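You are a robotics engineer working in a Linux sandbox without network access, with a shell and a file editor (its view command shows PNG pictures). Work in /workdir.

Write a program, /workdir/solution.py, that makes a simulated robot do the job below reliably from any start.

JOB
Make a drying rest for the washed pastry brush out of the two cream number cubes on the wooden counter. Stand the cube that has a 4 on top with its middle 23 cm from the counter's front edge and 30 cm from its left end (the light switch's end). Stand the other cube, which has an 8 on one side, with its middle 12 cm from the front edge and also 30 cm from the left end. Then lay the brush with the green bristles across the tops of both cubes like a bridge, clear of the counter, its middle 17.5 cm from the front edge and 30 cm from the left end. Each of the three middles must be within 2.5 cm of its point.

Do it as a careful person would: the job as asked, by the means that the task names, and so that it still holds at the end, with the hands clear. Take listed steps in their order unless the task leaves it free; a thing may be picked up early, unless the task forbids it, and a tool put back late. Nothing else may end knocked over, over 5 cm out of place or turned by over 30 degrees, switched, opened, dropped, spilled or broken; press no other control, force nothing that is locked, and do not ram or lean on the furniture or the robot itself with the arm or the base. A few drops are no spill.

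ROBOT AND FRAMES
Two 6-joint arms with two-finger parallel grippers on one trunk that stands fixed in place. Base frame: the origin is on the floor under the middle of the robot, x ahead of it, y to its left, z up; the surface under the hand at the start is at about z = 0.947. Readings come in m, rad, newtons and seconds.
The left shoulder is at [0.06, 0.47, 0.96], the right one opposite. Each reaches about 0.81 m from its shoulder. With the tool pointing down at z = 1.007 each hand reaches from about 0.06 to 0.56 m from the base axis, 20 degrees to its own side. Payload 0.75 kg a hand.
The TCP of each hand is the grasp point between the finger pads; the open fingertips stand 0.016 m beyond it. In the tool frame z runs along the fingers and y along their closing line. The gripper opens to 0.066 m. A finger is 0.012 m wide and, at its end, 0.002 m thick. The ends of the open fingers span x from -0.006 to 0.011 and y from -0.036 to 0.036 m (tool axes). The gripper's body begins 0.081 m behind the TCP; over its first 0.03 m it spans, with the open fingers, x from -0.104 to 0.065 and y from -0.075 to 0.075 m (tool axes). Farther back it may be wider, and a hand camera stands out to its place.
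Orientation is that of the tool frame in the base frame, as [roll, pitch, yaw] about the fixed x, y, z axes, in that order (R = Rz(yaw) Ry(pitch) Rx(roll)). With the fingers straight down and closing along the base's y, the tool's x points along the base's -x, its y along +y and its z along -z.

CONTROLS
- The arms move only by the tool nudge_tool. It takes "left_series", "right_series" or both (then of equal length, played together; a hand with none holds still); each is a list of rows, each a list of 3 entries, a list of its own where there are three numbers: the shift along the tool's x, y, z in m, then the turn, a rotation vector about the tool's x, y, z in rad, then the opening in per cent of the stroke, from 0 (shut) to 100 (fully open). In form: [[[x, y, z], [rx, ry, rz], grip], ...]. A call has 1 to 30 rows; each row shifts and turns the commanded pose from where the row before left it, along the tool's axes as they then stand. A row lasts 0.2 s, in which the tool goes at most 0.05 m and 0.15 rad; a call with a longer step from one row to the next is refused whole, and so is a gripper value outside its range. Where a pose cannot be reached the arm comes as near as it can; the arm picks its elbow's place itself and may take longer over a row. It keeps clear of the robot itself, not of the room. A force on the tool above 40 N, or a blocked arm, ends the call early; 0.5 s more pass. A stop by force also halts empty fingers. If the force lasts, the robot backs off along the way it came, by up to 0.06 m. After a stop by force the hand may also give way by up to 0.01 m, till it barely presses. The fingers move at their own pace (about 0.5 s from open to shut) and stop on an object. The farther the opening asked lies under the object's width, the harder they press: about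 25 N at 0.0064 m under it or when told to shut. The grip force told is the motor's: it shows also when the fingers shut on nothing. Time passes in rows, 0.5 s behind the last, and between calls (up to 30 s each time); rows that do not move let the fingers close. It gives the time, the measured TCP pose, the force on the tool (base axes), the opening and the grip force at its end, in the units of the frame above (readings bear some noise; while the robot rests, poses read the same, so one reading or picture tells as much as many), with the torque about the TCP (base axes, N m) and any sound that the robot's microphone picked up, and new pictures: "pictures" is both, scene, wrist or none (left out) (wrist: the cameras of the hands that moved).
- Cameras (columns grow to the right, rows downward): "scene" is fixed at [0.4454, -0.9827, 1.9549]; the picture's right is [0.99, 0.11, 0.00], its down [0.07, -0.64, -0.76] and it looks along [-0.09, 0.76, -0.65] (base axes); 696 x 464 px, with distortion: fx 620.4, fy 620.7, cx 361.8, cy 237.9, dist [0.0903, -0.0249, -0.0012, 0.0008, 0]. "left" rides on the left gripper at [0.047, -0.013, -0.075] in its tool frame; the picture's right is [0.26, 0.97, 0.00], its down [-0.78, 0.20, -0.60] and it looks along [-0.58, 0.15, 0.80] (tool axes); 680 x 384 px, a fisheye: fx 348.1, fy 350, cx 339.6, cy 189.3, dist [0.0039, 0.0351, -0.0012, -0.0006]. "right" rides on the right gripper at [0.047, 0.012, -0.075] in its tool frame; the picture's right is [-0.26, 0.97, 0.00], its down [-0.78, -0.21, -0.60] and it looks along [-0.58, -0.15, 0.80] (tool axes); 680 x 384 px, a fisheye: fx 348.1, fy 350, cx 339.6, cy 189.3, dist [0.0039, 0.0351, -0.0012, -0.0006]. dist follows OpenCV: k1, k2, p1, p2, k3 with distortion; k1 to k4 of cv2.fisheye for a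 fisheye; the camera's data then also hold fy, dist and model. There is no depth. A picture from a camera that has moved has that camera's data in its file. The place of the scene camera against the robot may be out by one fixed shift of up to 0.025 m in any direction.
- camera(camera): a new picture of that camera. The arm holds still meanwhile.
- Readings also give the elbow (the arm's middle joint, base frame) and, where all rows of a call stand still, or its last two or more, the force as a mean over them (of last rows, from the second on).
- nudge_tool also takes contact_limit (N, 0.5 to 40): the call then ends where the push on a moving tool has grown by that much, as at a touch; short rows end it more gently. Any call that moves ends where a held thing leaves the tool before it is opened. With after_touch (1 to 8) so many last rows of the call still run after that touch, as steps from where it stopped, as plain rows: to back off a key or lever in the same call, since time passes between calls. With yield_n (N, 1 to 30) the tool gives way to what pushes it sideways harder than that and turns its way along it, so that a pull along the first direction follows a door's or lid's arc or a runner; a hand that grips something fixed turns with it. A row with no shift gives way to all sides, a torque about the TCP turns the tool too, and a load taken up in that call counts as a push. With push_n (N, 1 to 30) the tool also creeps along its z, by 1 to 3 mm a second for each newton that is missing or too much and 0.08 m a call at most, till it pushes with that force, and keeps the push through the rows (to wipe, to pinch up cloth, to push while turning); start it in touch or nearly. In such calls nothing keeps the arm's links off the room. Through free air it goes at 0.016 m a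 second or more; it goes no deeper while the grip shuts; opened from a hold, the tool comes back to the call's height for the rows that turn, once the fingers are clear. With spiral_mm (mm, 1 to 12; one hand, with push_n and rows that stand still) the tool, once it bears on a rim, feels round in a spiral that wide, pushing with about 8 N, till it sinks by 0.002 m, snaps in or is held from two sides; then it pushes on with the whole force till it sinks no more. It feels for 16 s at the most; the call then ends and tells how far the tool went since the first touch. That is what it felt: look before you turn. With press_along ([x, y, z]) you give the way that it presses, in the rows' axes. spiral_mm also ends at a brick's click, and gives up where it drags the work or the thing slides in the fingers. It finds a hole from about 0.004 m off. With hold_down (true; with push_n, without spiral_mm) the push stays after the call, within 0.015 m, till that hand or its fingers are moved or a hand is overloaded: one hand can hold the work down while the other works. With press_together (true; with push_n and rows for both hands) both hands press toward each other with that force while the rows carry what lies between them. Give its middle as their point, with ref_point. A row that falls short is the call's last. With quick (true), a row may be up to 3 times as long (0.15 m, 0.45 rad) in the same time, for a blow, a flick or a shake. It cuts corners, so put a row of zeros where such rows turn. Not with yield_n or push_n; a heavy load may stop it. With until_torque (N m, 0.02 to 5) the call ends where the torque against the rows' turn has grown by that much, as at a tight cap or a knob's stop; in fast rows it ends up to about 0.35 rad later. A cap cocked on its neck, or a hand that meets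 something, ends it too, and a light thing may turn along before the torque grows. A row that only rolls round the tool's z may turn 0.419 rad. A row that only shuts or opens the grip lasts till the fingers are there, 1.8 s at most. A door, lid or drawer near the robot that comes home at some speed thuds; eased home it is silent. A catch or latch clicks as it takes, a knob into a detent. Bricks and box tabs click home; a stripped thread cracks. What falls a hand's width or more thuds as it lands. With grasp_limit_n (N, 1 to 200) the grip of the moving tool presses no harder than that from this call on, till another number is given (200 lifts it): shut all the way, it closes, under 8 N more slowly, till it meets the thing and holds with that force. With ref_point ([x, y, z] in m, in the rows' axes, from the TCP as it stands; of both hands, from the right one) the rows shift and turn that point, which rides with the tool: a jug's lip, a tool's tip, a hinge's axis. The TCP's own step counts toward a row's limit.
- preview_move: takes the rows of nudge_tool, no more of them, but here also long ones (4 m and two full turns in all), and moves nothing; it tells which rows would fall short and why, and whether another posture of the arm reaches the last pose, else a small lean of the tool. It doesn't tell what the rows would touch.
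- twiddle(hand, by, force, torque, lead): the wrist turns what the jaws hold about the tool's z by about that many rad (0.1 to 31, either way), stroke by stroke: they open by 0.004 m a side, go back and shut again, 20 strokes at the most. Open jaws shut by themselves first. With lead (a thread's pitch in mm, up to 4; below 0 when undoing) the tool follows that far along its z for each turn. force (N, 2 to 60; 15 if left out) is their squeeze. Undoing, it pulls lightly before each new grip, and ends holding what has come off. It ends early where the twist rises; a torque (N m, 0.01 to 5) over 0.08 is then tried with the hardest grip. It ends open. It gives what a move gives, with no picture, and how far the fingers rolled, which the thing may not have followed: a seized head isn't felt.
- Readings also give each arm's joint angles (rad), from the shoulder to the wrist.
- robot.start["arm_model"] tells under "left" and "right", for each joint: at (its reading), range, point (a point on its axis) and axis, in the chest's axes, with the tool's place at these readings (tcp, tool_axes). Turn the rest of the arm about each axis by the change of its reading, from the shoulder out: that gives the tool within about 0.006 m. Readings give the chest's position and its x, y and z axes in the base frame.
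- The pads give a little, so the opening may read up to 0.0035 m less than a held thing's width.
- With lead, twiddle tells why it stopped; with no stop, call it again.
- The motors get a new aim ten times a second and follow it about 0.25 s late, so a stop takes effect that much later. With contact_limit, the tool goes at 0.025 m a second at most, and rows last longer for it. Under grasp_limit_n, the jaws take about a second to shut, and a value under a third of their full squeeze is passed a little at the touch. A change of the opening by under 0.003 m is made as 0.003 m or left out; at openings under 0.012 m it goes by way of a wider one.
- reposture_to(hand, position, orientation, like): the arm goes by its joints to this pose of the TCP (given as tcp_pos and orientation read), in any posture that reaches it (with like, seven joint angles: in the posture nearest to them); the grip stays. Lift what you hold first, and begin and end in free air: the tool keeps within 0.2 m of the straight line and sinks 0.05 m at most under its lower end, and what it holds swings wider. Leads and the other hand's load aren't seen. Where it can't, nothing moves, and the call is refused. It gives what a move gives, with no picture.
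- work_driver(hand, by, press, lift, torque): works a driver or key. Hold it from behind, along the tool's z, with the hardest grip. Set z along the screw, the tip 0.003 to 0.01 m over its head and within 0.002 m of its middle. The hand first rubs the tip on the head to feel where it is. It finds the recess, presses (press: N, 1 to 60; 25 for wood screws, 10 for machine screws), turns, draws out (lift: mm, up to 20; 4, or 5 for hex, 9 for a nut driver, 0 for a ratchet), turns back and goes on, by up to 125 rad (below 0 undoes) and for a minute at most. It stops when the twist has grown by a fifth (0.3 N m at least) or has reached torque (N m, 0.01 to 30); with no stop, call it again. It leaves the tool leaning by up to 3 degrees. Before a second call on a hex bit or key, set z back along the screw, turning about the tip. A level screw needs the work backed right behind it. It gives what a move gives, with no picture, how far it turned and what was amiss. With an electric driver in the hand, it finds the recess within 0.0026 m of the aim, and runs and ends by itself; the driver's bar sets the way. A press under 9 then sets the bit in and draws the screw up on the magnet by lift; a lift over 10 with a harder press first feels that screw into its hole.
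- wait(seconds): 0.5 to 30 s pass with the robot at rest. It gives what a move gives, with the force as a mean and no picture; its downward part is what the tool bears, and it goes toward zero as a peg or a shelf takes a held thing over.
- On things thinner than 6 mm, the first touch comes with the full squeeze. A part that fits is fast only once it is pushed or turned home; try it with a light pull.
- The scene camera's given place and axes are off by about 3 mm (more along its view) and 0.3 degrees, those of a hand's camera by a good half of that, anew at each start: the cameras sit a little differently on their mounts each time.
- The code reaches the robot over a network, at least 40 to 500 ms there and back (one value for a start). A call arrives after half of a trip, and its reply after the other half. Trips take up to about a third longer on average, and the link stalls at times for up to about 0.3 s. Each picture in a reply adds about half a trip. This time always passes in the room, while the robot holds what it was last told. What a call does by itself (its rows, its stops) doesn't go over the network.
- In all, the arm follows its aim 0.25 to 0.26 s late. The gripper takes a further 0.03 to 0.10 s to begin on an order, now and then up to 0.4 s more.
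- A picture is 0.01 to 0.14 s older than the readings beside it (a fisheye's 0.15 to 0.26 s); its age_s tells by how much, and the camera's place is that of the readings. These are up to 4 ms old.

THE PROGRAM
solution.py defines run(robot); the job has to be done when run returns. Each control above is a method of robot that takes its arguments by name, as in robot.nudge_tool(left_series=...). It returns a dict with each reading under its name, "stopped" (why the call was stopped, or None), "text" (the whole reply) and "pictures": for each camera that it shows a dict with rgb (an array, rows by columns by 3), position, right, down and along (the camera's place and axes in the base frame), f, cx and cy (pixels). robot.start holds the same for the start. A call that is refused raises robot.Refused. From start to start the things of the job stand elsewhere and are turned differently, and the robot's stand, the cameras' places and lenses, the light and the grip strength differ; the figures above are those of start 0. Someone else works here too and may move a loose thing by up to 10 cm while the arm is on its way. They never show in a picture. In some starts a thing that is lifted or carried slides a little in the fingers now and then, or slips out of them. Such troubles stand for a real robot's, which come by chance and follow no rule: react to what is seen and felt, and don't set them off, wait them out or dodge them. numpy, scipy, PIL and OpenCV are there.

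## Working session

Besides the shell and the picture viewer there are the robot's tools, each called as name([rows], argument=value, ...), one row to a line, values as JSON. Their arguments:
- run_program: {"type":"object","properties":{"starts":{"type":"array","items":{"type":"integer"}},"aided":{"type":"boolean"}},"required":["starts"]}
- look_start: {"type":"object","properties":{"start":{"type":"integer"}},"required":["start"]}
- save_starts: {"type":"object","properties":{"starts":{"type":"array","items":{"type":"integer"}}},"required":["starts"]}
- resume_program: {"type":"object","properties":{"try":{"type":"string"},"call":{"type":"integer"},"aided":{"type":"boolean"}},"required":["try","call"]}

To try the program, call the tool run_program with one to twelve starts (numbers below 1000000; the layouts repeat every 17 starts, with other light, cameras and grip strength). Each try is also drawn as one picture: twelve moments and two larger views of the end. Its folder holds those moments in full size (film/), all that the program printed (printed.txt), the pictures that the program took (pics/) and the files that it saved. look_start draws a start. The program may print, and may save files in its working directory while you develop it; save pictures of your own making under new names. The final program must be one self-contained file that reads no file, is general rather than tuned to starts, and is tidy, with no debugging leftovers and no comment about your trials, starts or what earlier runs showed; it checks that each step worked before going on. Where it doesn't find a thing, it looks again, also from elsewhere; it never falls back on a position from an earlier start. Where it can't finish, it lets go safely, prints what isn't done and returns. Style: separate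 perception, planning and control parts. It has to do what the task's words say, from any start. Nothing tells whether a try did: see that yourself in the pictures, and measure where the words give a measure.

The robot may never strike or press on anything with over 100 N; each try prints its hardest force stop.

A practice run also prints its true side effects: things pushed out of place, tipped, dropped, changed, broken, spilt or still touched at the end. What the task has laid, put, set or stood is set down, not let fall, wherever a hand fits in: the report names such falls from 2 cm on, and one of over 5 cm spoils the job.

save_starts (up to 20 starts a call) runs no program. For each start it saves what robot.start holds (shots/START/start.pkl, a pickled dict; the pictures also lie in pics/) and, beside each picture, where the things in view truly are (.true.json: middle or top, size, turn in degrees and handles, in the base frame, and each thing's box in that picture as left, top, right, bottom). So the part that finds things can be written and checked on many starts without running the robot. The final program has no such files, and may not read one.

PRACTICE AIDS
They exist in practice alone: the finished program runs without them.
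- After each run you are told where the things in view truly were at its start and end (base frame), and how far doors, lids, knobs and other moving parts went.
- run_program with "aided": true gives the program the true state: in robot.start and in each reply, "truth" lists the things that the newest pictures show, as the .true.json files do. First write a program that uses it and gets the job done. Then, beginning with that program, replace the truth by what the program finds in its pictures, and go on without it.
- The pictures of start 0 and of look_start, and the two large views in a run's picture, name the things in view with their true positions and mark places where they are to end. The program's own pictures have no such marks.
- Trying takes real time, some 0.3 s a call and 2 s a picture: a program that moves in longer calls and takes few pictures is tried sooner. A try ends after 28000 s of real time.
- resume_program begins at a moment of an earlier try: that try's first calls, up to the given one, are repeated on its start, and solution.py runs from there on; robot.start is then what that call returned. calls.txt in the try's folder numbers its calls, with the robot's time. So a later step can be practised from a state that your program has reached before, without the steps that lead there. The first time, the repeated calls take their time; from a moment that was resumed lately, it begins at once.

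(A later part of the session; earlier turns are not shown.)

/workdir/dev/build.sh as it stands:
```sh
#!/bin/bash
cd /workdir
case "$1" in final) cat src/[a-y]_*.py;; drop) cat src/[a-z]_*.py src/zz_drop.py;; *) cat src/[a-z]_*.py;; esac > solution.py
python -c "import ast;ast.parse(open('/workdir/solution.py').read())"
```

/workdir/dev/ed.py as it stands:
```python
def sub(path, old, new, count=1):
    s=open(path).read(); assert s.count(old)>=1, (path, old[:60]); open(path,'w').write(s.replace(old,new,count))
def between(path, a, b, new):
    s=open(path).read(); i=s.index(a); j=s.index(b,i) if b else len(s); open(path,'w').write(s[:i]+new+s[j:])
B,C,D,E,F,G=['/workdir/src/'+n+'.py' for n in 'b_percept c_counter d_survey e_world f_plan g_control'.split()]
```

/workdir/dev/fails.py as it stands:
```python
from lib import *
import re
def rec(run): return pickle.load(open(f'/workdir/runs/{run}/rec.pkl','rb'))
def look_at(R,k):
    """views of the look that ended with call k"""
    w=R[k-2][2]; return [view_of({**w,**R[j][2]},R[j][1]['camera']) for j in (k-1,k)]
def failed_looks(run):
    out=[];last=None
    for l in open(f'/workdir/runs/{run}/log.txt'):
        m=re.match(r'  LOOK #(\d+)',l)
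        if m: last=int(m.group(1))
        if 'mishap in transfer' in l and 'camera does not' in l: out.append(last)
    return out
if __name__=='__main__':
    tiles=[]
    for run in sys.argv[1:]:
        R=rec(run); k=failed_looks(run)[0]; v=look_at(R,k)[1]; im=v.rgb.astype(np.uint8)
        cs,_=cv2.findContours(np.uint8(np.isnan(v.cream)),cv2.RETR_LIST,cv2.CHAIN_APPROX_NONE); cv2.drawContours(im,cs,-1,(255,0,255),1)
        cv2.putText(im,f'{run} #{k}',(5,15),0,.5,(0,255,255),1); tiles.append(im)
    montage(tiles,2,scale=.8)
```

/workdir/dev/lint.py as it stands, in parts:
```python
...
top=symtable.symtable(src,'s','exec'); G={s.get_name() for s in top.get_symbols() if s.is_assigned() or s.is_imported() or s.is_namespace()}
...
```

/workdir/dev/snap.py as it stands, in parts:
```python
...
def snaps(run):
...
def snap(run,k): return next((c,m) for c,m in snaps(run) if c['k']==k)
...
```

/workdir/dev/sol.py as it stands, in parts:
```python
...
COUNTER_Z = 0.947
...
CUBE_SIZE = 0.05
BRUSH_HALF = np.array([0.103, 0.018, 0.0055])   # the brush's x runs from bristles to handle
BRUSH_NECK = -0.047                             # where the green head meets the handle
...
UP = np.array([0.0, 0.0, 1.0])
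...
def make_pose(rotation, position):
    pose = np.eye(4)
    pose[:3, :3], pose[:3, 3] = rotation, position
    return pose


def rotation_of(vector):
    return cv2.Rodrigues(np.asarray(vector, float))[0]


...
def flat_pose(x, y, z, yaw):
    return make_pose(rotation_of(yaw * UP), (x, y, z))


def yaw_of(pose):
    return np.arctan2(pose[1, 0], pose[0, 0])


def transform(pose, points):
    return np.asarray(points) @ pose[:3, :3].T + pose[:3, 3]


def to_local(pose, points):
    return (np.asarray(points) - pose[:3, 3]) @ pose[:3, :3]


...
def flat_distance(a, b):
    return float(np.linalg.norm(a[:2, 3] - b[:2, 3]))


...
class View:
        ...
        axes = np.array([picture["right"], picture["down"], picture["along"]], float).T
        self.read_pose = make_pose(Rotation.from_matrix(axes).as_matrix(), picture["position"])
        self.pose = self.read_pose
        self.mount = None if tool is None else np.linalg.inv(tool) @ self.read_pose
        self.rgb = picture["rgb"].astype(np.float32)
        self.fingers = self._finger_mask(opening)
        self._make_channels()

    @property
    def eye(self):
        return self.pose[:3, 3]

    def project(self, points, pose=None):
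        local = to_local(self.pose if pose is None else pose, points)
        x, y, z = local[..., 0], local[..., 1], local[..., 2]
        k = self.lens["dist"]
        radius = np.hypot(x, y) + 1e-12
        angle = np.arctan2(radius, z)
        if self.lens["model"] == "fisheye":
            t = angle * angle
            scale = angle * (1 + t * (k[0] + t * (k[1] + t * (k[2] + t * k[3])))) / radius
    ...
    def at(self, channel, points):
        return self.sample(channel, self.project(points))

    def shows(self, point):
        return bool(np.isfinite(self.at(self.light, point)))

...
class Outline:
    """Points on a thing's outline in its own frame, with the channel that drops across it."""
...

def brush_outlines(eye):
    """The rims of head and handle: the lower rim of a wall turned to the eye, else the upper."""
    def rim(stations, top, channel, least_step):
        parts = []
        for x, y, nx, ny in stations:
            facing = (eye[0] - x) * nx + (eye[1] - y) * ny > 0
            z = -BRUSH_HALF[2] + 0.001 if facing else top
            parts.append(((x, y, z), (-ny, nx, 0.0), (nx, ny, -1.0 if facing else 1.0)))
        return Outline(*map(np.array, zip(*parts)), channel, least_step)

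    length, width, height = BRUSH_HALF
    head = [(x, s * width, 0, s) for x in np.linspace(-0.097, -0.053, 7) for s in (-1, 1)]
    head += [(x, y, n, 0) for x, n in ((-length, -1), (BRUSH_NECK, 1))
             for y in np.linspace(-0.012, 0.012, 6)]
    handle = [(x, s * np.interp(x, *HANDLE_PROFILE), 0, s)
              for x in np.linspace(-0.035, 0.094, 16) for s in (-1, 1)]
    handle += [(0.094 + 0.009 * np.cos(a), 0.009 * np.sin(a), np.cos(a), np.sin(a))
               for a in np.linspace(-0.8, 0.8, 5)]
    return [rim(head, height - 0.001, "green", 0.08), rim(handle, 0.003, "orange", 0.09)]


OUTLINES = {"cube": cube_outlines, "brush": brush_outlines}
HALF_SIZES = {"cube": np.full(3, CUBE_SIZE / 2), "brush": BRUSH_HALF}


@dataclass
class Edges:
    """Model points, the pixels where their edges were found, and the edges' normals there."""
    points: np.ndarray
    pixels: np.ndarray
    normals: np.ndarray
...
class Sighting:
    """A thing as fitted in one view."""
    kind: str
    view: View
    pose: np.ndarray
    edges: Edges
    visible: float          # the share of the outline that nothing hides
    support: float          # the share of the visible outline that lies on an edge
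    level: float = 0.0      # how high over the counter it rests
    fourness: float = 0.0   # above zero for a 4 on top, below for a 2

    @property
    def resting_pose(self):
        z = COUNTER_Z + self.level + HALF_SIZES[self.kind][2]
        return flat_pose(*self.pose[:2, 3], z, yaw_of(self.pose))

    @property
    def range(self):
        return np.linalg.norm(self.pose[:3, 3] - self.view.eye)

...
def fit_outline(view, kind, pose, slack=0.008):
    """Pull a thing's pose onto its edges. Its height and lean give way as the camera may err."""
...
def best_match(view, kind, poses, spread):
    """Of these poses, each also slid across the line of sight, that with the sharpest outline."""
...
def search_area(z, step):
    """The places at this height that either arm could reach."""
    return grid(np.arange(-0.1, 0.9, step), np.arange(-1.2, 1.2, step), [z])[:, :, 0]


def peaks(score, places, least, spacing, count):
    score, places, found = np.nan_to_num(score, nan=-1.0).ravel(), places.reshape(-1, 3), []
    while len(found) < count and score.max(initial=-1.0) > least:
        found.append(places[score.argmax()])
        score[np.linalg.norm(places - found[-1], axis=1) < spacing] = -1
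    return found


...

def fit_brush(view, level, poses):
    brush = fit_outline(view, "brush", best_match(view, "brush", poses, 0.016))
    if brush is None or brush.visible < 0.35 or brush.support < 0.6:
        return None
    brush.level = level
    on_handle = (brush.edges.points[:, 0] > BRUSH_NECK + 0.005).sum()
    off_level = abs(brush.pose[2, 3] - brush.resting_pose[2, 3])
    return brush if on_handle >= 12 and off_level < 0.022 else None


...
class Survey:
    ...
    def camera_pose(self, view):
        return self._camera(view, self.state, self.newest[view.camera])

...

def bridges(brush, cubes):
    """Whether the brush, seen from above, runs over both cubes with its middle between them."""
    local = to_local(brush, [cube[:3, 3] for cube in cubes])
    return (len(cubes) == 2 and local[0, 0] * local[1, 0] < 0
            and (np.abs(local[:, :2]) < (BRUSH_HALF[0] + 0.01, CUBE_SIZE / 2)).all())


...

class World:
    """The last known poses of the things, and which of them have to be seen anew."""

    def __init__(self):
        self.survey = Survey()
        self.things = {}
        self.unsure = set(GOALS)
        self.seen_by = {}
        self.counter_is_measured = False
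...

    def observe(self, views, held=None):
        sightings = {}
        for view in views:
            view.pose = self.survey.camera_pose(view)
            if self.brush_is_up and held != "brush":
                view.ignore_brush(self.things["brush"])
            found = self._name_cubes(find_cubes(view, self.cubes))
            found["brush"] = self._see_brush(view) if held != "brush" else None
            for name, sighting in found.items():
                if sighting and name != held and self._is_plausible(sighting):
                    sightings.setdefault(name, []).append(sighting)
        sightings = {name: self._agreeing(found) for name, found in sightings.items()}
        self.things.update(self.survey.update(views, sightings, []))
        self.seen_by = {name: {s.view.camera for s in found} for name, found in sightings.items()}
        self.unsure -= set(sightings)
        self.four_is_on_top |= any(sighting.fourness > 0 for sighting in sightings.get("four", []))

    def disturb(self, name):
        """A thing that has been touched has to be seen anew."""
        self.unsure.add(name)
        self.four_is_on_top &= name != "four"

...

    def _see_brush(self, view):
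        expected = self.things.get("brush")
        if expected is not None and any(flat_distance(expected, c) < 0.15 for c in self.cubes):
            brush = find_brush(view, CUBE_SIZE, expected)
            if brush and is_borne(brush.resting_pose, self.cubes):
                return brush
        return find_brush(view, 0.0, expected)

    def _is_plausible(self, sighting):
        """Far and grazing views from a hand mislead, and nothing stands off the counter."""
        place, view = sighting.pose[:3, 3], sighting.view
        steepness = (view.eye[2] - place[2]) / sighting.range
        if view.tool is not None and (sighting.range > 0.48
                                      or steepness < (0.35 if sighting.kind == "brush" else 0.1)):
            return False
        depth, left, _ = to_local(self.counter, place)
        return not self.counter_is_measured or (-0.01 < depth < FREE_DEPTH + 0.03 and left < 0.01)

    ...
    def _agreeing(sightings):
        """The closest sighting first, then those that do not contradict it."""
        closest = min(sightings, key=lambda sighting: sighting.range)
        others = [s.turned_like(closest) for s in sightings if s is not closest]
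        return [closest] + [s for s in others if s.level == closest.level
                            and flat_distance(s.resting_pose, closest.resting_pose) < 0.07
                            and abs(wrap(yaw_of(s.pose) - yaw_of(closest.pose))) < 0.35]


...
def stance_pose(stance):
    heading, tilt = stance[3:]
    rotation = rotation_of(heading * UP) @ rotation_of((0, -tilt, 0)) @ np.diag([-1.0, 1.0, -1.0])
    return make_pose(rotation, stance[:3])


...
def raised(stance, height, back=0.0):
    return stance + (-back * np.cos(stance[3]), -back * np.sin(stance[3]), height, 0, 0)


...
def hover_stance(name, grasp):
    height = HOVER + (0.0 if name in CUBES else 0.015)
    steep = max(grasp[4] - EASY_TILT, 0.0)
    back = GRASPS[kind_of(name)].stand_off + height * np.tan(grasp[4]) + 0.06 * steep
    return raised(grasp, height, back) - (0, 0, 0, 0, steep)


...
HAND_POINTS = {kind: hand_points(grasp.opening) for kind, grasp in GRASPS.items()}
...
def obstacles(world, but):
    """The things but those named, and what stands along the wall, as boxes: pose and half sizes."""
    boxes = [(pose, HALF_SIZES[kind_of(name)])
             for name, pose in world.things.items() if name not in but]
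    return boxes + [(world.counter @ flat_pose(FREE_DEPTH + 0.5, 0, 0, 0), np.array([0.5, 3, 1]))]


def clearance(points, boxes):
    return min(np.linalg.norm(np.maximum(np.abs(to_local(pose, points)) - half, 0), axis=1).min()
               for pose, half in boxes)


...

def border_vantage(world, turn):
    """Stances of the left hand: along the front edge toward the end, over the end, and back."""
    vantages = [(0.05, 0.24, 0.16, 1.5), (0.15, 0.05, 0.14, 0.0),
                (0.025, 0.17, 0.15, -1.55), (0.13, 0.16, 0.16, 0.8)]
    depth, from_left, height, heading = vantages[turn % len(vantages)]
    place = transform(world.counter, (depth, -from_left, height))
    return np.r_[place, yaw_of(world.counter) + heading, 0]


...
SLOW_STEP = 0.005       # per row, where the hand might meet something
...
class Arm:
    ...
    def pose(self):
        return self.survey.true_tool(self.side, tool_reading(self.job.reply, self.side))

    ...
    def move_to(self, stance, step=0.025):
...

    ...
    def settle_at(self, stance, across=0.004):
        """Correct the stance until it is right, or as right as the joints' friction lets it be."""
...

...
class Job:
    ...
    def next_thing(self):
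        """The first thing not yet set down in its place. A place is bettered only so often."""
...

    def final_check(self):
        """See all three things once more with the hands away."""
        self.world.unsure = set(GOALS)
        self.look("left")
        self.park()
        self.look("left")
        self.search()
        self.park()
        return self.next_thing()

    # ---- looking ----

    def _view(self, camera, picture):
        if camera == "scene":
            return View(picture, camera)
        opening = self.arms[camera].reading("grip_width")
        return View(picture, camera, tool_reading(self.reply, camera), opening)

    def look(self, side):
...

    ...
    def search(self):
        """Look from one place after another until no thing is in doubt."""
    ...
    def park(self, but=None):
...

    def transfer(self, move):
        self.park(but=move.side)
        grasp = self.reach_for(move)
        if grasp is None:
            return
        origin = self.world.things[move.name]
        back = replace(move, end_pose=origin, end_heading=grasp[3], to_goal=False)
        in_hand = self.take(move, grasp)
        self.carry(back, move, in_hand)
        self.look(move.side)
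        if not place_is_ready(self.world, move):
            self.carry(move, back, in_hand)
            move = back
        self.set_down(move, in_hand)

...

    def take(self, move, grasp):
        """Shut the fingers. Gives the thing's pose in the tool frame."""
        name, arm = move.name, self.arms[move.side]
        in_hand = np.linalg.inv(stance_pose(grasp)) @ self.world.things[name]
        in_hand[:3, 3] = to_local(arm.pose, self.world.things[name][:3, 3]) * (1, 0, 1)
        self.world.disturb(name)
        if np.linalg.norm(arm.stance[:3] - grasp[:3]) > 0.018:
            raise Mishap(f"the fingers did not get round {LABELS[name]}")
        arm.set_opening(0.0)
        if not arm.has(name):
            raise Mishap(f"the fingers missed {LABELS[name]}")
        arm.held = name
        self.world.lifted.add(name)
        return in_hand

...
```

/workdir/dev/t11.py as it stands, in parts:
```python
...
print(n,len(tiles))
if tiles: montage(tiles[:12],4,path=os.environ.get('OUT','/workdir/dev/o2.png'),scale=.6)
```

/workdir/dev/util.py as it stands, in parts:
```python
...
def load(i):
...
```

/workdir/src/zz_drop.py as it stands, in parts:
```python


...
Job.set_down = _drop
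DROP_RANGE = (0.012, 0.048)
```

```bash
cd /workdir && cat > /tmp/e.py <<'E'
import sys; sys.path.insert(0,'/workdir/dev')
from ed import *
between(B,'def brush_outlines(eye):','    length, width, height = BRUSH_HALF','''def brush_outlines(eye):
    """The rims of head and handle that part a surface turned to the eye from one turned away."""
    def rim(stations, top, channel, least_step):
        faces = [(top, 1.0), (0.001 - BRUSH_HALF[2], -1.0)]
        parts = [((x, y, z), (-ny, nx, 0.0), (nx, ny, nz))
                 for (x, y, nx, ny), (z, nz) in itertools.product(stations, faces)
                 if ((eye[0] - x) * nx + (eye[1] - y) * ny > 0) != ((eye[2] - z) * nz > 0)]
        return Outline(*map(np.array, zip(*parts)), channel, least_step)

''')
sub(B,'''HALF_SIZES = {"cube": np.full(3, CUBE_SIZE / 2), "brush": BRUSH_HALF}
''','''HALF_SIZES = {"cube": np.full(3, CUBE_SIZE / 2), "brush": BRUSH_HALF}
RESTS = {   # the ways in which things come to rest: poses over their spot on the counter
    "standing": flat_pose(0, 0, CUBE_SIZE / 2, 0),
    "lying": flat_pose(0, 0, BRUSH_HALF[2], 0),
    "on cubes": flat_pose(0, 0, CUBE_SIZE + BRUSH_HALF[2], 0),
    "on edge": make_pose(rotation_of((0, 0.064, 0)) @ rotation_of((np.pi / 2, 0, 0)), 0.015 * UP),
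}
''')
sub(B,'''    level: float = 0.0      # how high over the counter it rests
''','''    rest: str = "standing"
''')
sub(B,'''        z = COUNTER_Z + self.level + HALF_SIZES[self.kind][2]
        return flat_pose(*self.pose[:2, 3], z, yaw_of(self.pose))
''','''        return flat_pose(*self.pose[:2, 3], COUNTER_Z, yaw_of(self.pose)) @ RESTS[self.rest]
''')
between(B,'def fit_brush(',None,'''def fit_brush(view, rest, spots):
    poses = [spot @ RESTS[rest] for spot in spots]
    brush = fit_outline(view, "brush", best_match(view, "brush", poses, 0.016))
    if brush is None or brush.visible < 0.35 or brush.support < 0.6:
        return None
    brush.rest = rest
    on_handle = (brush.edges.points[:, 0] > BRUSH_NECK + 0.005).sum()
    off_level = abs(brush.pose[2, 3] - brush.resting_pose[2, 3])
    return brush if on_handle >= 12 and off_level < 0.022 else None


def find_brush(view, rest, expected):
    """The brush resting in this way: by its green head, or where it is expected."""
    z = COUNTER_Z + RESTS[rest][2, 3]
    places = search_area(z, 0.004)
    green = np.nan_to_num(view.at(np.float32(view.is_green), places))
    score = cv2.blur(green, (9, 9)) - 1.5 * cv2.blur(green, (31, 31))
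    found = []
    for x, y, _ in peaks(score, places, 0.2, 0.06, 3):
        brush = fit_brush(view, rest, [flat_pose(x, y, COUNTER_Z, yaw) @ flat_pose(0.075, 0, 0, 0)
                                       for yaw in np.arange(90) * np.pi / 45])
        if brush and brush.support > 0.7 and (brush.edges.points[:, 0] <= BRUSH_NECK).sum() >= 8:
            found.append(brush)
    if expected is not None and abs(expected[2, 3] - z) < 0.02 and view.shows(expected[:3, 3]):
        yaws = yaw_of(expected) + np.radians([-6, -3, 0, 3, 6])
        found.append(fit_brush(view, rest, [flat_pose(*expected[:2, 3], COUNTER_Z, yaw)
                                            for yaw in yaws]))
    return max(filter(None, found), key=lambda brush: len(brush.edges.points), default=None)


''')
between(E,'def bridges(brush, cubes):','class World:','''def bridges(brush, cubes, overhang=0.0):
    """Whether the brush, seen from above, runs over both cubes with its middle between them."""
    local = to_local(brush, [cube[:3, 3] for cube in cubes])
    return (len(cubes) == 2 and local[0, 0] * local[1, 0] < 0
            and (np.abs(local[:, :2]) < (BRUSH_HALF[0] + 0.01, CUBE_SIZE / 2 + overhang)).all())


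def could_bear(cubes, brush):
    """Whether the brush could lie level on top of the cubes, or balanced on one of them."""
    return bridges(brush, cubes, 0.014) or any(flat_distance(brush, cube) < 0.035 for cube in cubes)


''')
between(E,'    def _see_brush(self, view):','    def _is_plausible','''    def _see_brush(self, view):
        """On the cubes if it can be; else lying, or, once it has been lifted, fallen on edge."""
        def merit(brush):
            is_as_before = (brush.rest == "on edge") == self.brush_is_on_edge
            return len(brush.edges.points) * (1.25 if is_as_before else 1.0)

        expected = self.things.get("brush")
        if expected is not None and any(flat_distance(expected, c) < 0.15 for c in self.cubes):
            brush = find_brush(view, "on cubes", expected)
            if brush and could_bear(self.cubes, brush.resting_pose):
                return brush
        rests = ["lying", "on edge"] if "brush" in self.lifted else ["lying"]
        found = filter(None, [find_brush(view, rest, expected) for rest in rests])
        return max(found, key=merit, default=None)

''')
sub(E,'''    def observe(self, views, held=None):''','''    @property
    def brush_is_on_edge(self):
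        return "brush" in self.things and self.things["brush"][2, 2] < 0.5

    def observe(self, views, held=None):''')
sub(E,'s.level == closest.level','s.rest == closest.rest')
sub(F,'''def border_vantage(''','''def toppling_sweep(world, stance):
    """Where the open fingers go to push over a brush that stands on edge: to the roomier side."""
    def room(end):
        points = transform(stance_pose(end), HAND_POINTS["brush"])
        return clearance(points, obstacles(world, ["brush"]))

    sideways = np.r_[0.04 * stance_pose(stance)[:3, 1], 0, 0]
    return max(stance + sideways, stance - sideways, key=room)


def border_vantage(''')
sub(G,'''        origin = self.world.things[move.name]
''','''        if move.name == "brush" and self.world.brush_is_on_edge:
            self.lay_flat(move.side)
            return
        origin = self.world.things[move.name]
''')
sub(G,'''    def take(self, move, grasp):''','''    def lay_flat(self, side):
        """With the fingertips on the counter round the upright handle, push it over by its top."""
        arm = self.arms[side]
        start = raised(arm.stance, 0.013)
        arm.move_to(start, step=SLOW_STEP)
        arm.settle_at(start)
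        arm.move_to(toppling_sweep(self.world, start), step=SLOW_STEP)
        arm.move_to(hover_stance("brush", arm.stance), step=0.015)
        self.world.disturb("brush")
        self.look(side)

    def take(self, move, grasp):''')
between(G,'    def final_check(self):','    # ---- looking','''    def final_check(self):
        """Look once more with the hands away. The brush may hide the cubes that bear it."""
        self.world.unsure.add("brush")
        self.look("left")
        self.park()
        self.look("left")
        self.search()
        self.park()
        return self.next_thing()

''')
E
python /tmp/e.py; dev/build.sh final; python dev/lint.py; cat dev/snap.py; cat > dev/t18.py <<'E'
"""Replay the looks after the drop, carrying the world along."""
import sys,pickle,re,time
from snap import *
run=sys.argv[1]; L=open(f'/workdir/runs/{run}/log.txt').read().split('DROP')[1]
ks=[int(k) for k in re.findall(r'LOOK #(\d+)',L)][:int(sys.argv[2])]
prev=None
for k in ks:
    c,make=snap(run,k); W,views=make(); W.lifted={'brush'}
    if prev is not None: W.things['brush']=prev
    tr=[t for t in c['truth'] if t['name']=='pastry brush'] if isinstance(c,dict) and 'truth' in c else []
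    o=''; t0=time.time()
    for v in views:
        v.pose=W.survey.camera_pose(v); o+=' '+v.camera[0]+':'
        for rest in ('on cubes','lying','on edge'):
            b=S.find_brush(v,rest,W.things['brush']); o+=' %s'%('%d/%.2f'%(len(b.edges.points),b.support) if b else '-')
    W.observe(views); prev=W.things['brush']
    print(k,o,'=>',W.seen_by.get('brush'),(prev[:3,3]*1e3).round(), 'edge' if W.brush_is_on_edge else '')
E
```

```text
unused globals ['run']
attr never read {'green', 'orange'}
from fails import *
import os
TRUE={"four":"left date cube","eight":"right date cube","brush":"pastry brush"}
def snaps(run):
    R=rec(run); truth={}; upto=0
    for c in pickle.load(open(f'/workdir/runs/{run}/snap.pkl','rb')):
        k=c['k']
        for j in range(upto,k+1):
            for t in R[j][2].get('truth') or []: truth[t['name']]=t
        upto=k
        c['T']={n:S.flat_pose(*truth[v]['centre'],np.radians(truth[v]['yaw']+180)) for n,v in TRUE.items() if v in truth}
        def make(c=c,k=k):
            import copy
            W=S.World(); W.survey.__dict__.update(copy.deepcopy(c['survey'])); W.things=dict(c['things']); W.counter_is_measured=c['measured']
            vs=look_at(R,k) if k else [view_of(R[0][2],x) for x in R[0][2]['pictures']]
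            for v in vs: v.pose=W.survey.camera_pose(v)
            return W,vs
        yield c,make
def snap(run,k): return next((c,m) for c,m in snaps(run) if c['k']==k)
def crop(im,v,p,r=70,z=3):
    u=np.int32(v.project(p)); im=np.pad(im,((r,r),(r,r),(0,0))); u=np.clip(u,0,np.array(im.shape[1::-1])-2*r)
    return cv2.resize(im[u[1]:u[1]+2*r,u[0]:u[0]+2*r],None,fx=z,fy=z,interpolation=cv2.INTER_CUBIC)
```

```bash
cd /workdir/dev && cat > t18.py <<'E'
"""Replay the looks after the drop, carrying the brush's pose along."""
import sys,re
from snap import *
run=sys.argv[1]; L=open(f'/workdir/runs/{run}/log.txt').read().split('DROP')[1]
ks=[int(k) for k in re.findall(r'LOOK #(\d+)',L)][:int(sys.argv[2])]
prev=None
for c,make in snaps(run):
    if c['k'] not in ks: continue
    W,views=make(); W.lifted={'brush'}
    if prev is not None: W.things['brush']=prev
    o=''
    for v in views:
        o+=' '+v.camera[0]+':'
        for rest in ('on cubes','lying','on edge'):
            b=S.find_brush(v,rest,W.things['brush']); o+=' %s'%('%d'%len(b.edges.points) if b else '-')
    W.observe(views,held=c['held']); prev=W.things['brush']
    print(c['k'],o,'=>',''.join(x[0] for x in W.seen_by.get('brush',[])),((prev-c['T']['brush'])[:3,3]*1e3).round(), 'edge' if W.brush_is_on_edge else '')
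E
export OMP_NUM_THREADS=1 OPENBLAS_NUM_THREADS=1; for a in "12 9" "30 13" "16 6" "13 3" "22 3"; do set -- $a; echo == $1; python t18.py 016_start$1 $2; done
```

```text
== 12
123  s: 38 44 60 l: - - 45 => ls [2. 3. 0.] edge
127  s: - 44 60 l: - - 47 => ls [2. 2. 0.] edge
132  s: 42 44 60 l: - - 40 => ls [2. 2. 0.] edge
137  s: 39 40 45 l: - - 29 => ls [4. 4. 0.] edge
145  s: - 41 60 l: - - - => s [3. 4. 0.] edge
161  s: - 40 60 l: - - - => s [3. 3. 0.] edge
165  s: - 38 60 l: - - 55 => ls [2. 4. 0.] edge
169  s: 36 40 48 l: - - 39 => ls [2. 4. 0.] edge
175  s: - 46 60 l: - - 58 => ls [2. 4. 0.] edge
== 30
124  s: 61 60 59 l: 51 - - => sl [ 2.  1. -0.] 
128  s: 60 60 58 l: 55 - - => sl [ 1.  1. -0.] 
132  s: 57 59 57 l: 56 - - => sl [ 1.  1. -0.] 
136  s: 48 51 49 l: 54 - - => sl [ 1.  2. -0.] 
140  s: 35 36 42 l: - - - => s [ -4.  13. -10.] 
147  s: - 47 58 l: - - 56 => l [-4.  4.  0.] edge
151  s: - 50 58 l: - - - => s [3. 1. 0.] edge
155  s: 43 49 56 l: - - - => s [3. 2. 0.] edge
159  s: 39 40 54 l: - - - => s [3. 1. 0.] edge
166  s: - 48 59 l: - - - => s [2. 2. 0.] edge
183  s: - 48 58 l: - - - => s [3. 1. 0.] edge
187  s: - 46 60 l: - - 57 => sl [2. 3. 0.] edge
191  s: - 44 46 l: - - 33 => sl [6. 2. 0.] edge
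== 16
114  s: 43 52 - l: 55 - - => sl [ 1.  0. -0.] 
118  s: 45 57 - l: 55 - - => sl [ 2.  1. -0.] 
122  s: 50 55 - l: 42 - - => sl [ 2.  0. -0.] 
126  s: 43 52 - l: 29 - - => sl [ 2. -1. -0.] 
133  s: 48 52 41 l: - 39 41 => sl [3. 0. 0.] 
137  s: 47 51 39 l: - - - => s [3. 0. 0.] 
== 13
124  s: - 60 46 l: - 42 - => ls [ 1. -3. -1.] 
128  s: - 60 54 l: - 35 30 => ls [ 1. -3. -1.] 
132  s: - 60 49 l: - 32 28 => ls [ 1. -3. -1.] 
== 22
135  s: 39 48 - l: - 44 - => ls [2. 1. 0.] 
139  s: 32 31 - l: - 40 - => l [2. 1. 0.] 
144  s: - 31 - l: - 35 32 => l [2. 2. 0.] 
```

```bash
cd /workdir && cat > /tmp/e.py <<'E'
import sys; sys.path.insert(0,'/workdir/dev')
from ed import *
between(E,'    def _see_brush(self, view):','    def _is_plausible','''    def _see_brush(self, view):
        """From afar the ways of resting look alike, so the cubes and the last look have a say."""
        def merit(brush):
            is_as_before = expected is not None and abs(
                brush.resting_pose[2, 3] - expected[2, 3]) < 0.004
            return len(brush.edges.points) * 1.25 ** (int(is_as_before) + int(brush is on_cubes))

        expected, on_cubes = self.things.get("brush"), None
        found = [find_brush(view, "lying", expected)]
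        if "brush" in self.lifted:
            found.append(find_brush(view, "on edge", expected))
        if expected is not None and any(flat_distance(expected, c) < 0.15 for c in self.cubes):
            on_cubes = find_brush(view, "on cubes", expected)
            if on_cubes and could_bear(self.cubes, on_cubes.resting_pose):
                found.append(on_cubes)
        return max(filter(None, found), key=merit, default=None)

''')
E
python /tmp/e.py; sed -i 's/DROP_RANGE = (0.012, 0.048)/DROP_RANGE = (0.018, 0.034)/' src/zz_drop.py; dev/build.sh drop
```

```text
(no output)
```

run_program(starts=[12,29,30,13,16,33,1,5,9,10], aided=true)

```text
start 12: the program ran to its end; ended at 457 s after 374 calls; force stops 0; side effects: none; picture: runs/017_start12/film.png
truly, at the start (base frame, m): left date cube middle [0.292, 0.825, 0.972], turned 140.0 degrees; fridge counter top [0.792, 0.368, 0.947], turned -135.0 degrees; right date cube middle [0.6, 0.462, 0.972], turned -111.0 degrees; pastry brush middle [0.455, 0.474, 0.953], turned -135.0 degrees
truly, at the end (base frame, m): left date cube middle [0.386, 0.721, 0.972], turned -136.0 degrees; fridge counter top [0.792, 0.368, 0.947], turned -135.0 degrees; right date cube middle [0.311, 0.643, 0.972], turned -46.0 degrees; pastry brush middle [0.344, 0.68, 1.003], turned -134.0 degrees
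truly, parts that move: left freezer door turns from 0 (shut) to 102 (open) degrees: 0 at the start, 0 to 0 on the way, 0 at the end; kitty tin lid turns from 0 (shut) to 80 (open) degrees: -0 at the start, -0 to -0 on the way, -0 at the end; middle freezer door turns from 0 (shut) to 102 (open) degrees: 0 at the start, 0 to 0 on the way, 0 at the end
Looking again: the brush left the fingers.

start 29: the program ran to its end; ended at 211 s after 185 calls; force stops 0; side effects: none; picture: runs/017_start29/film.png
truly, at the start (base frame, m): left date cube middle [0.292, 0.825, 0.972], turned 140.0 degrees; fridge counter top [0.792, 0.368, 0.947], turned -135.0 degrees; right date cube middle [0.6, 0.462, 0.972], turned -111.0 degrees; pastry brush middle [0.455, 0.474, 0.953], turned -135.0 degrees
truly, at the end (base frame, m): left date cube middle [0.391, 0.722, 0.972], turned 134.0 degrees; fridge counter top [0.792, 0.368, 0.947], turned -135.0 degrees; right date cube middle [0.32, 0.63, 0.972], turned -47.0 degrees; pastry brush middle [0.351, 0.681, 1.003], turned -133.0 degrees
truly, parts that move: left freezer door turns from 0 (shut) to 102 (open) degrees: 0 at the start, 0 to 0 on the way, 0 at the end; kitty tin lid turns from 0 (shut) to 80 (open) degrees: -0 at the start, -0 to -0 on the way, -0 at the end; middle freezer door turns from 0 (shut) to 102 (open) degrees: 0 at the start, 0 to 0 on the way, 0 at the end
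Looking again: the brush is not seen where it was.
Looking again: the brush left the fingers.

start 30: the program ran to its end; ended at 369 s after 307 calls; force stops 0; side effects: none; picture: runs/017_start30/film.png
truly, at the start (base frame, m): left date cube middle [0.474, 0.345, 0.972], turned 7.0 degrees; fridge counter top [0.52, -0.3, 0.947], turned -180.0 degrees; right date cube middle [0.41, -0.032, 0.972], turned 58.0 degrees; pastry brush middle [0.401, 0.063, 0.953], turned 180.0 degrees
truly, at the end (base frame, m): left date cube middle [0.484, 0.239, 0.972], turned 0.0 degrees; fridge counter top [0.52, -0.3, 0.947], turned -180.0 degrees; right date cube middle [0.372, 0.233, 0.972], turned -180.0 degrees; pastry brush middle [0.422, 0.239, 1.002], turned -176.0 degrees
Looking again: the brush left the fingers.

start 13: the program ran to its end; ended at 436 s after 402 calls; force stops 0; side effects: pastry brush was dropped, not set down; pastry brush was let fall 5 cm into its place; picture: runs/017_start13/film.png
truly, at the start (base frame, m): left date cube middle [0.474, 0.345, 0.972], turned 7.0 degrees; fridge counter top [0.52, -0.3, 0.947], turned -180.0 degrees; right date cube middle [0.41, -0.032, 0.972], turned 58.0 degrees; pastry brush middle [0.401, 0.063, 0.953], turned 180.0 degrees
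truly, at the end (base frame, m): left date cube middle [0.482, 0.232, 0.972], turned 0.0 degrees; fridge counter top [0.52, -0.3, 0.947], turned -180.0 degrees; right date cube middle [0.37, 0.231, 0.972], turned -179.0 degrees; pastry brush middle [0.422, 0.234, 1.002], turned -179.0 degrees
Looking again: the brush left the fingers.
Looking again: the brush left the fingers.

start 16: the program ran to its end; ended at 450 s after 370 calls; force stops 0; side effects: none; picture: runs/017_start16/film.png
truly, at the start (base frame, m): left date cube middle [0.484, 0.411, 0.972], turned -171.0 degrees; fridge counter top [0.52, -0.25, 0.947], turned -180.0 degrees; right date cube middle [0.441, 0.044, 0.972], turned 110.0 degrees; pastry brush middle [0.388, 0.178, 0.953], turned 180.0 degrees
truly, at the end (base frame, m): left date cube middle [0.483, 0.286, 0.972], turned -89.0 degrees; fridge counter top [0.52, -0.25, 0.947], turned -180.0 degrees; right date cube middle [0.373, 0.286, 0.972], turned -90.0 degrees; pastry brush middle [0.417, 0.29, 1.002], turned -180.0 degrees
Looking again: the brush left the fingers.

start 33: the program ran to its end; ended at 374 s after 346 calls; force stops 0; side effects: pastry brush was dropped, not set down; pastry brush was let fall 6 cm into its place; picture: runs/017_start33/film.png
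truly, at the start (base frame, m): left date cube middle [0.484, 0.411, 0.972], turned -171.0 degrees; fridge counter top [0.52, -0.25, 0.947], turned -180.0 degrees; right date cube middle [0.441, 0.044, 0.972], turned 110.0 degrees; pastry brush middle [0.388, 0.178, 0.953], turned 180.0 degrees
truly, at the end (base frame, m): left date cube middle [0.478, 0.28, 0.972], turned -180.0 degrees; fridge counter top [0.52, -0.25, 0.947], turned -180.0 degrees; right date cube middle [0.372, 0.282, 0.972], turned -89.0 degrees; pastry brush middle [0.421, 0.284, 1.002], turned 179.0 degrees
truly, parts that move: kitty tin lid turns from 0 (shut) to 80 (open) degrees: -0 at the start, -0 to -0 on the way, -0 at the end
Looking again: the brush left the fingers.
Looking again: the brush left the fingers.

start 1: the program ran to its end; ended at 364 s after 296 calls; force stops 0; side effects: none; picture: runs/017_start1/film.png
truly, at the start (base frame, m): left date cube middle [0.442, 0.489, 0.972], turned 167.0 degrees; right date cube middle [0.423, -0.011, 0.972], turned 2.0 degrees; pastry brush middle [0.36, 0.187, 0.953], turned 180.0 degrees
truly, at the end (base frame, m): left date cube middle [0.481, 0.33, 0.972], turned -180.0 degrees; right date cube middle [0.377, 0.329, 0.972], turned -179.0 degrees; pastry brush middle [0.427, 0.333, 1.002], turned -179.0 degrees
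truly, parts that move: kitty tin lid turns from 0 (shut) to 80 (open) degrees: -0 at the start, -0 to -0 on the way, -0 at the end
Looking again: the brush left the fingers.

start 5: the program ran to its end; ended at 474 s after 366 calls; force stops 0; side effects: none; picture: runs/017_start5/film.png
truly, at the start (base frame, m): left date cube middle [0.501, 0.401, 0.972], turned 19.0 degrees; right date cube middle [0.485, 0.026, 0.972], turned -84.0 degrees; pastry brush middle [0.4, 0.13, 0.953], turned 180.0 degrees
truly, at the end (base frame, m): left date cube middle [0.481, 0.279, 0.972], turned 89.0 degrees; right date cube middle [0.371, 0.281, 0.972], turned 90.0 degrees; pastry brush middle [0.421, 0.283, 1.002], turned 180.0 degrees
truly, parts that move: kitty tin lid turns from 0 (shut) to 80 (open) degrees: -0 at the start, -0 to -0 on the way, -0 at the end
Looking again: the brush left the fingers.

start 9: the program ran to its end; ended at 275 s after 187 calls; force stops 0; side effects: none; picture: runs/017_start9/film.png
truly, at the start (base frame, m): left date cube middle [0.524, 0.353, 0.972], turned -148.0 degrees; right date cube middle [0.49, -0.006, 0.972], turned -6.0 degrees; pastry brush middle [0.444, 0.108, 0.953], turned 180.0 degrees
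truly, at the end (base frame, m): left date cube middle [0.483, 0.23, 0.972], turned -90.0 degrees; right date cube middle [0.374, 0.235, 0.972], turned -1.0 degrees; pastry brush middle [0.425, 0.236, 1.002], turned 177.0 degrees
truly, parts that move: kitty tin lid turns from 0 (shut) to 80 (open) degrees: -0 at the start, -0 to -0 on the way, -0 at the end; left freezer door turns from 0 (shut) to 102 (open) degrees: 0 at the start, 0 to 0 on the way, 0 at the end
Looking again: the brush left the fingers.

start 10: the program ran to its end; ended at 337 s after 302 calls; force stops 0; side effects: none; picture: runs/017_start10/film.png
truly, at the start (base frame, m): left date cube middle [0.519, 0.382, 0.972], turned -97.0 degrees; fridge counter top [0.52, -0.3, 0.947], turned -180.0 degrees; right date cube middle [0.495, -0.026, 0.972], turned 69.0 degrees; pastry brush middle [0.407, 0.079, 0.953], turned 180.0 degrees
truly, at the end (base frame, m): left date cube middle [0.48, 0.229, 0.972], turned -90.0 degrees; fridge counter top [0.52, -0.3, 0.947], turned -180.0 degrees; right date cube middle [0.371, 0.233, 0.972], turned 180.0 degrees; pastry brush middle [0.422, 0.234, 1.002], turned 177.0 degrees
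truly, parts that move: kitty tin lid turns from 0 (shut) to 80 (open) degrees: -0 at the start, -0 to -0 on the way, -0 at the end; left freezer door turns from 0 (shut) to 102 (open) degrees: 0 at the start, 0 to 0 on the way, 0 at the end
Looking again: the brush left the fingers.
```

```bash
cd /workdir && cat > dev/t19.py <<'E'
import pickle,glob,sys,re,numpy as np
for d in sys.argv[1:]:
    R=pickle.load(open(d+'/rec.pkl','rb')); L=open(d+'/log.txt').read()
    def brush(j0,step):
        for j in range(j0,len(R) if step>0 else -1,step):
            for t in R[j][2].get('truth') or []:
                if t['name']=='pastry brush': return np.array(t['centre'])
    end=brush(len(R)-1,-1); o=''
    for j,(n,kw,r) in enumerate(R):
        if n!='nudge_tool': continue
        side='left' if 'left_series' in kw else 'right'; g=kw[side+'_series'][-1][2]
        forced=50<g<56; slip='left the tool' in (r['stopped'] or '')
        if forced or slip:
            p=brush(j+1,1); o+=' | %s #%d tcp z %.0f lands z %.0f, %.0f mm from its end place'%('FORCED' if forced else 'slip',j,r[side+'_tcp_pos'][2]*1e3,p[2]*1e3,np.linalg.norm((p-end)[:2])*1e3)
    seq=' '.join(m[0]+('G' if m[1]=='True' else '') for m in re.findall(r'TRANSFER (\w).*goal=(\w+)',L))
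    print(d[5:],seq,o)
E
python dev/t19.py runs/017_start* runs/016_start{1,5,13,16,22,29} runs/010_start{65,72} runs/013_start56
```

```text
017_start1 fG eG bG e b eG bG  | FORCED #115 tcp z 1046 lands z 952, 58 mm from its end place
017_start10 fG eG bG bG e b eG bG  | FORCED #124 tcp z 1051 lands z 952, 62 mm from its end place
017_start12 fG eG bG e f b fG eG bG  | FORCED #118 tcp z 1039 lands z 962, 47 mm from its end place
017_start13 fG eG bG e b f b fG eG bG  | FORCED #118 tcp z 1050 lands z 952, 67 mm from its end place | slip #185 tcp z 1019 lands z 952, 65 mm from its end place
017_start16 fG eG bG bG e f b fG eG bG  | FORCED #123 tcp z 1047 lands z 952, 70 mm from its end place
017_start29 fG eG bG bG bG  | FORCED #128 tcp z 1046 lands z 1003, 38 mm from its end place
017_start30 fG eG bG bG e b eG bG  | FORCED #128 tcp z 1052 lands z 952, 68 mm from its end place
017_start33 fG eG bG e b b b eG bG  | FORCED #113 tcp z 1050 lands z 962, 47 mm from its end place | slip #208 tcp z 1012 lands z 952, 64 mm from its end place
017_start5 fG eG bG e f b fG eG bG  | FORCED #122 tcp z 1049 lands z 952, 68 mm from its end place
017_start9 fG eG bG bG bG  | FORCED #132 tcp z 1054 lands z 952, 71 mm from its end place
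016_start1 fG eG bG e b eG bG  | FORCED #118 tcp z 1044 lands z 952, 75 mm from its end place
016_start5 fG eG bG bG bG bG  | slip #124 tcp z 1013 lands z 953, 106 mm from its end place | FORCED #162 tcp z 1048 lands z 1003, 18 mm from its end place
016_start13 fG eG bG e b eG bG  | FORCED #118 tcp z 1049 lands z 953, 48 mm from its end place
016_start16 fG eG bG bG e e b b b eG bG  | FORCED #108 tcp z 1048 lands z 1003, 29 mm from its end place | slip #192 tcp z 1015 lands z 952, 86 mm from its end place | slip #220 tcp z 1021 lands z 952, 75 mm from its end place
016_start22 fG eG bG e b eG bG  | FORCED #129 tcp z 1047 lands z 952, 72 mm from its end place
016_start29 fG eG bG e b eG bG bG  | FORCED #119 tcp z 1045 lands z 952, 57 mm from its end place
010_start65 fG eG bG bG  | slip #109 tcp z 1032 lands z 953, 105 mm from its end place
010_start72 b fG eG eG fG eG eG eG bG bG bG  | slip #230 tcp z 1008 lands z 953, 135 mm from its end place | slip #261 tcp z 1003 lands z 953, 137 mm from its end place
013_start56 fG eG bG bG  | slip #111 tcp z 1050 lands z 953, 70 mm from its end place
```

```bash
cd /workdir && for a in "017_start13 185" "017_start33 208" "016_start16 192"; do set -- $a; echo == $1; grep -B9 -A7 "^    #$2 " runs/$1/log.txt | grep -v "^!!\|^WITHD\|^CARRY\|n1 d3" | sed 's/| corner.*//; s/stopped in row/ROW/; s/ stops so far.*//' | cut -c1-120; done
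```

```text
== 017_start13
    #180 t209 l n1 d5 read [440.9 155.8 968.2] h-14 t45 F[-4.9, 3.2, 4.1] w52.5 
  LOOK #183 f:s (228,305) e[ 0 -3  0] e:s (114,144) e[ 2 -2  0] b:s (181,367) e[-2 -3  0] 
TAKE 
    #184 t214 l n1 d0 read [441.4 157.  968. ] h-14 t45 F[-3.9, 5.2, 2.8] w16.2 
    #185 t216 l n7 d75 read [ 441.8  160.2 1019.4] h-14 t41 F[-4.2, 4.1, -3.0] w0.0 ROW 7 (left hand): the held thing le
    #186 t217 l n1 d0 read [ 442.1  160.3 1019.7] h-14 t42 F[-1.8, 2.4, -2.7] w66.1 
    #187 t218 l n1 d15 read [ 441.4  159.  1022.7] h-14 t41 F[0.0, -0.1, -7.1] w66.1 
    #188 t221 l n13 d182 read [ 291.4  200.1 1119.4] h-14 t36 F[3.8, -2.8, -6.3] w66.1 
  LOOK #191 f:ls (229,306) e[ 1 -4  0] e:ls (112,144) e[ 1 -3  0] b:ls (189,366) e[ 2 -5  0] 
== 017_start33
    #203 t231 l n1 d5 read [419.7 216.  966.5] h-4 t23 F[-3.6, 0.5, 4.2] w51.9 
  LOOK #206 f:ls (229,304) e[ 0 -3  0] e:s (111,142) e[ 1 -3  0] b:ls (168,365) e[ 2 -4  0] 
TAKE 
    #207 t234 l n1 d0 read [420.4 218.5 966.3] h-4 t23 F[-0.7, 0.1, 7.6] w17.5 
    #208 t236 l n6 d65 read [ 418.9  216.5 1011.8] h-4 t21 F[-1.0, -0.1, -2.3] w0.0 ROW 6 (left hand): the held thing le
    #209 t237 l n1 d0 read [ 419.   216.8 1011.9] h-4 t21 F[-2.2, 3.2, -1.1] w65.8 
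    #210 t238 l n1 d15 read [ 418.2  216.9 1017.6] h-4 t20 F[-2.8, 1.4, -7.9] w65.8 
    #211 t241 l n10 d141 read [ 314.2  224.4 1112.5] h-4 t20 F[1.7, -0.4, -7.2] w65.8 
  LOOK #214 e:ls (110,142) e[ 0 -3  0] f:ls (229,304) e[ 1 -3  0] b:ls (169,365) e[ 2 -3  0] 
== 016_start16
    #187 t239 l n1 d6 read [370.7 218.4 965.1] h1 t12 F[-5.0, 3.1, 2.7] w52.1 
  LOOK #190 f:ls (231,304) e[5 4 0] b:ls (119,369) e[6 2 0] 
TAKE 
    #191 t243 l n1 d0 read [370.6 217.7 965. ] h1 t12 F[-3.5, -0.3, 3.8] w18.3 
    #192 t245 l n6 d70 read [ 371.4  219.7 1014.7] h1 t10 F[-1.7, 1.0, -0.2] w0.0 ROW 6 (left hand): the held thing left
    #193 t246 l n1 d0 read [ 371.4  219.7 1014.8] h1 t10 F[-2.0, 1.2, -0.2] w66.0 
    #194 t247 l n1 d15 read [ 370.8  219.8 1018.6] h1 t9 F[-0.3, 0.3, -7.6] w66.0 
    #195 t250 l n9 d127 read [ 286.9  218.2 1115.3] h1 t9 F[2.0, 0.4, -7.9] w66.0 
  LOOK #198 f:ls (229,304) e[4 5 0] b:ls (119,365) e[5 2 0] e:l (109,142) e[-1  1  0] 
```

```bash
cd /workdir && python - <<'E'
import pickle,glob,numpy as np,re
for d in sorted(glob.glob('runs/01[67]_start*')):
    R=pickle.load(open(d+'/rec.pkl','rb')); T={}
    for j,(n,kw,r) in enumerate(R):
        for t in r.get('truth') or []: T[t['name']]=np.array(t['centre'])
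        if n=='nudge_tool' and 'left_series' in kw and 50<kw['left_series'][-1][2]<56:
            p=np.array(r['left_tcp_pos']); a,b=T['right date cube'],T['left date cube']; u=(b-a)[:2]/np.linalg.norm((b-a)[:2])
            q=(p-(a+b)/2)[:2]; print(d[5:],re.search(r'DROP at (.*)',open(d+'/log.txt').read())[1],'read along %.0f across %.0f z %.0f'%(q@u*1e3,(u[0]*q[1]-u[1]*q[0])*1e3,p[2]*1e3)); break
E
```

```text
Traceback (most recent call last):
  File "<stdin>", line 5, in <module>
KeyError: 'centre'
```

```bash
cd /workdir && python - <<'E' | sort -t'=' -k2 -n
import pickle,glob,numpy as np,re
for d in sorted(glob.glob('runs/01[67]_start*')):
    R=pickle.load(open(d+'/rec.pkl','rb')); T={}
    for j,(n,kw,r) in enumerate(R):
        for t in r.get('truth') or []:
            if 'centre' in t: T[t['name']]=np.array(t['centre'])
        if n=='nudge_tool' and 'left_series' in kw and 50<kw['left_series'][-1][2]<56:
            p=np.array(r['left_tcp_pos']); a,b=T['right date cube'],T['left date cube']; u=(b-a)[:2]/np.linalg.norm((b-a)[:2])
            q=(p-(a+b)/2)[:2]; print(d[5:],re.search(r'DROP at (.*)',open(d+'/log.txt').read())[1],'along %.0f across=%.0f'%(q@u*1e3,(u[0]*q[1]-u[1]*q[0])*1e3)); break
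E
```

```text
016_start13 [-18. -45.   0.] along -10 across=-50
017_start13 [ 24. -33.   0.] along 32 across=-35
017_start16 [ 16. -34.   0.] along 21 across=-32
017_start33 [-15. -32.   0.] along -13 across=-32
016_start29 [  5. -29.   0.] along -1 across=-31
017_start9 [  8. -26.   0.] along 10 across=-30
016_start12 [-24. -27.   0.] along -23 across=-28
017_start5 [  6. -31.   0.] along 6 across=-28
017_start12 [ 21. -25.   0.] along 21 across=-27
016_start22 [ -1. -28.   0.] along 3 across=-26
016_start30 [-19. -21.   0.] along -18 across=-25
017_start1 [-14. -32.   0.] along -9 across=-25
017_start10 [-21. -28.   0.] along -29 across=-25
017_start29 [-28. -26.   0.] along -30 across=-25
017_start30 [-19. -23.   0.] along -19 across=-25
016_start1 [  8. -30.   0.] along 15 across=-24
016_start33 [ -9. -21.   0.] along -11 across=-20
016_start5 [  2. -18.   0.] along 3 across=-15
016_start16 [-23. -17.   0.] along -19 across=-13
016_start18 [-19. -12.   0.] along -15 across=-7
```

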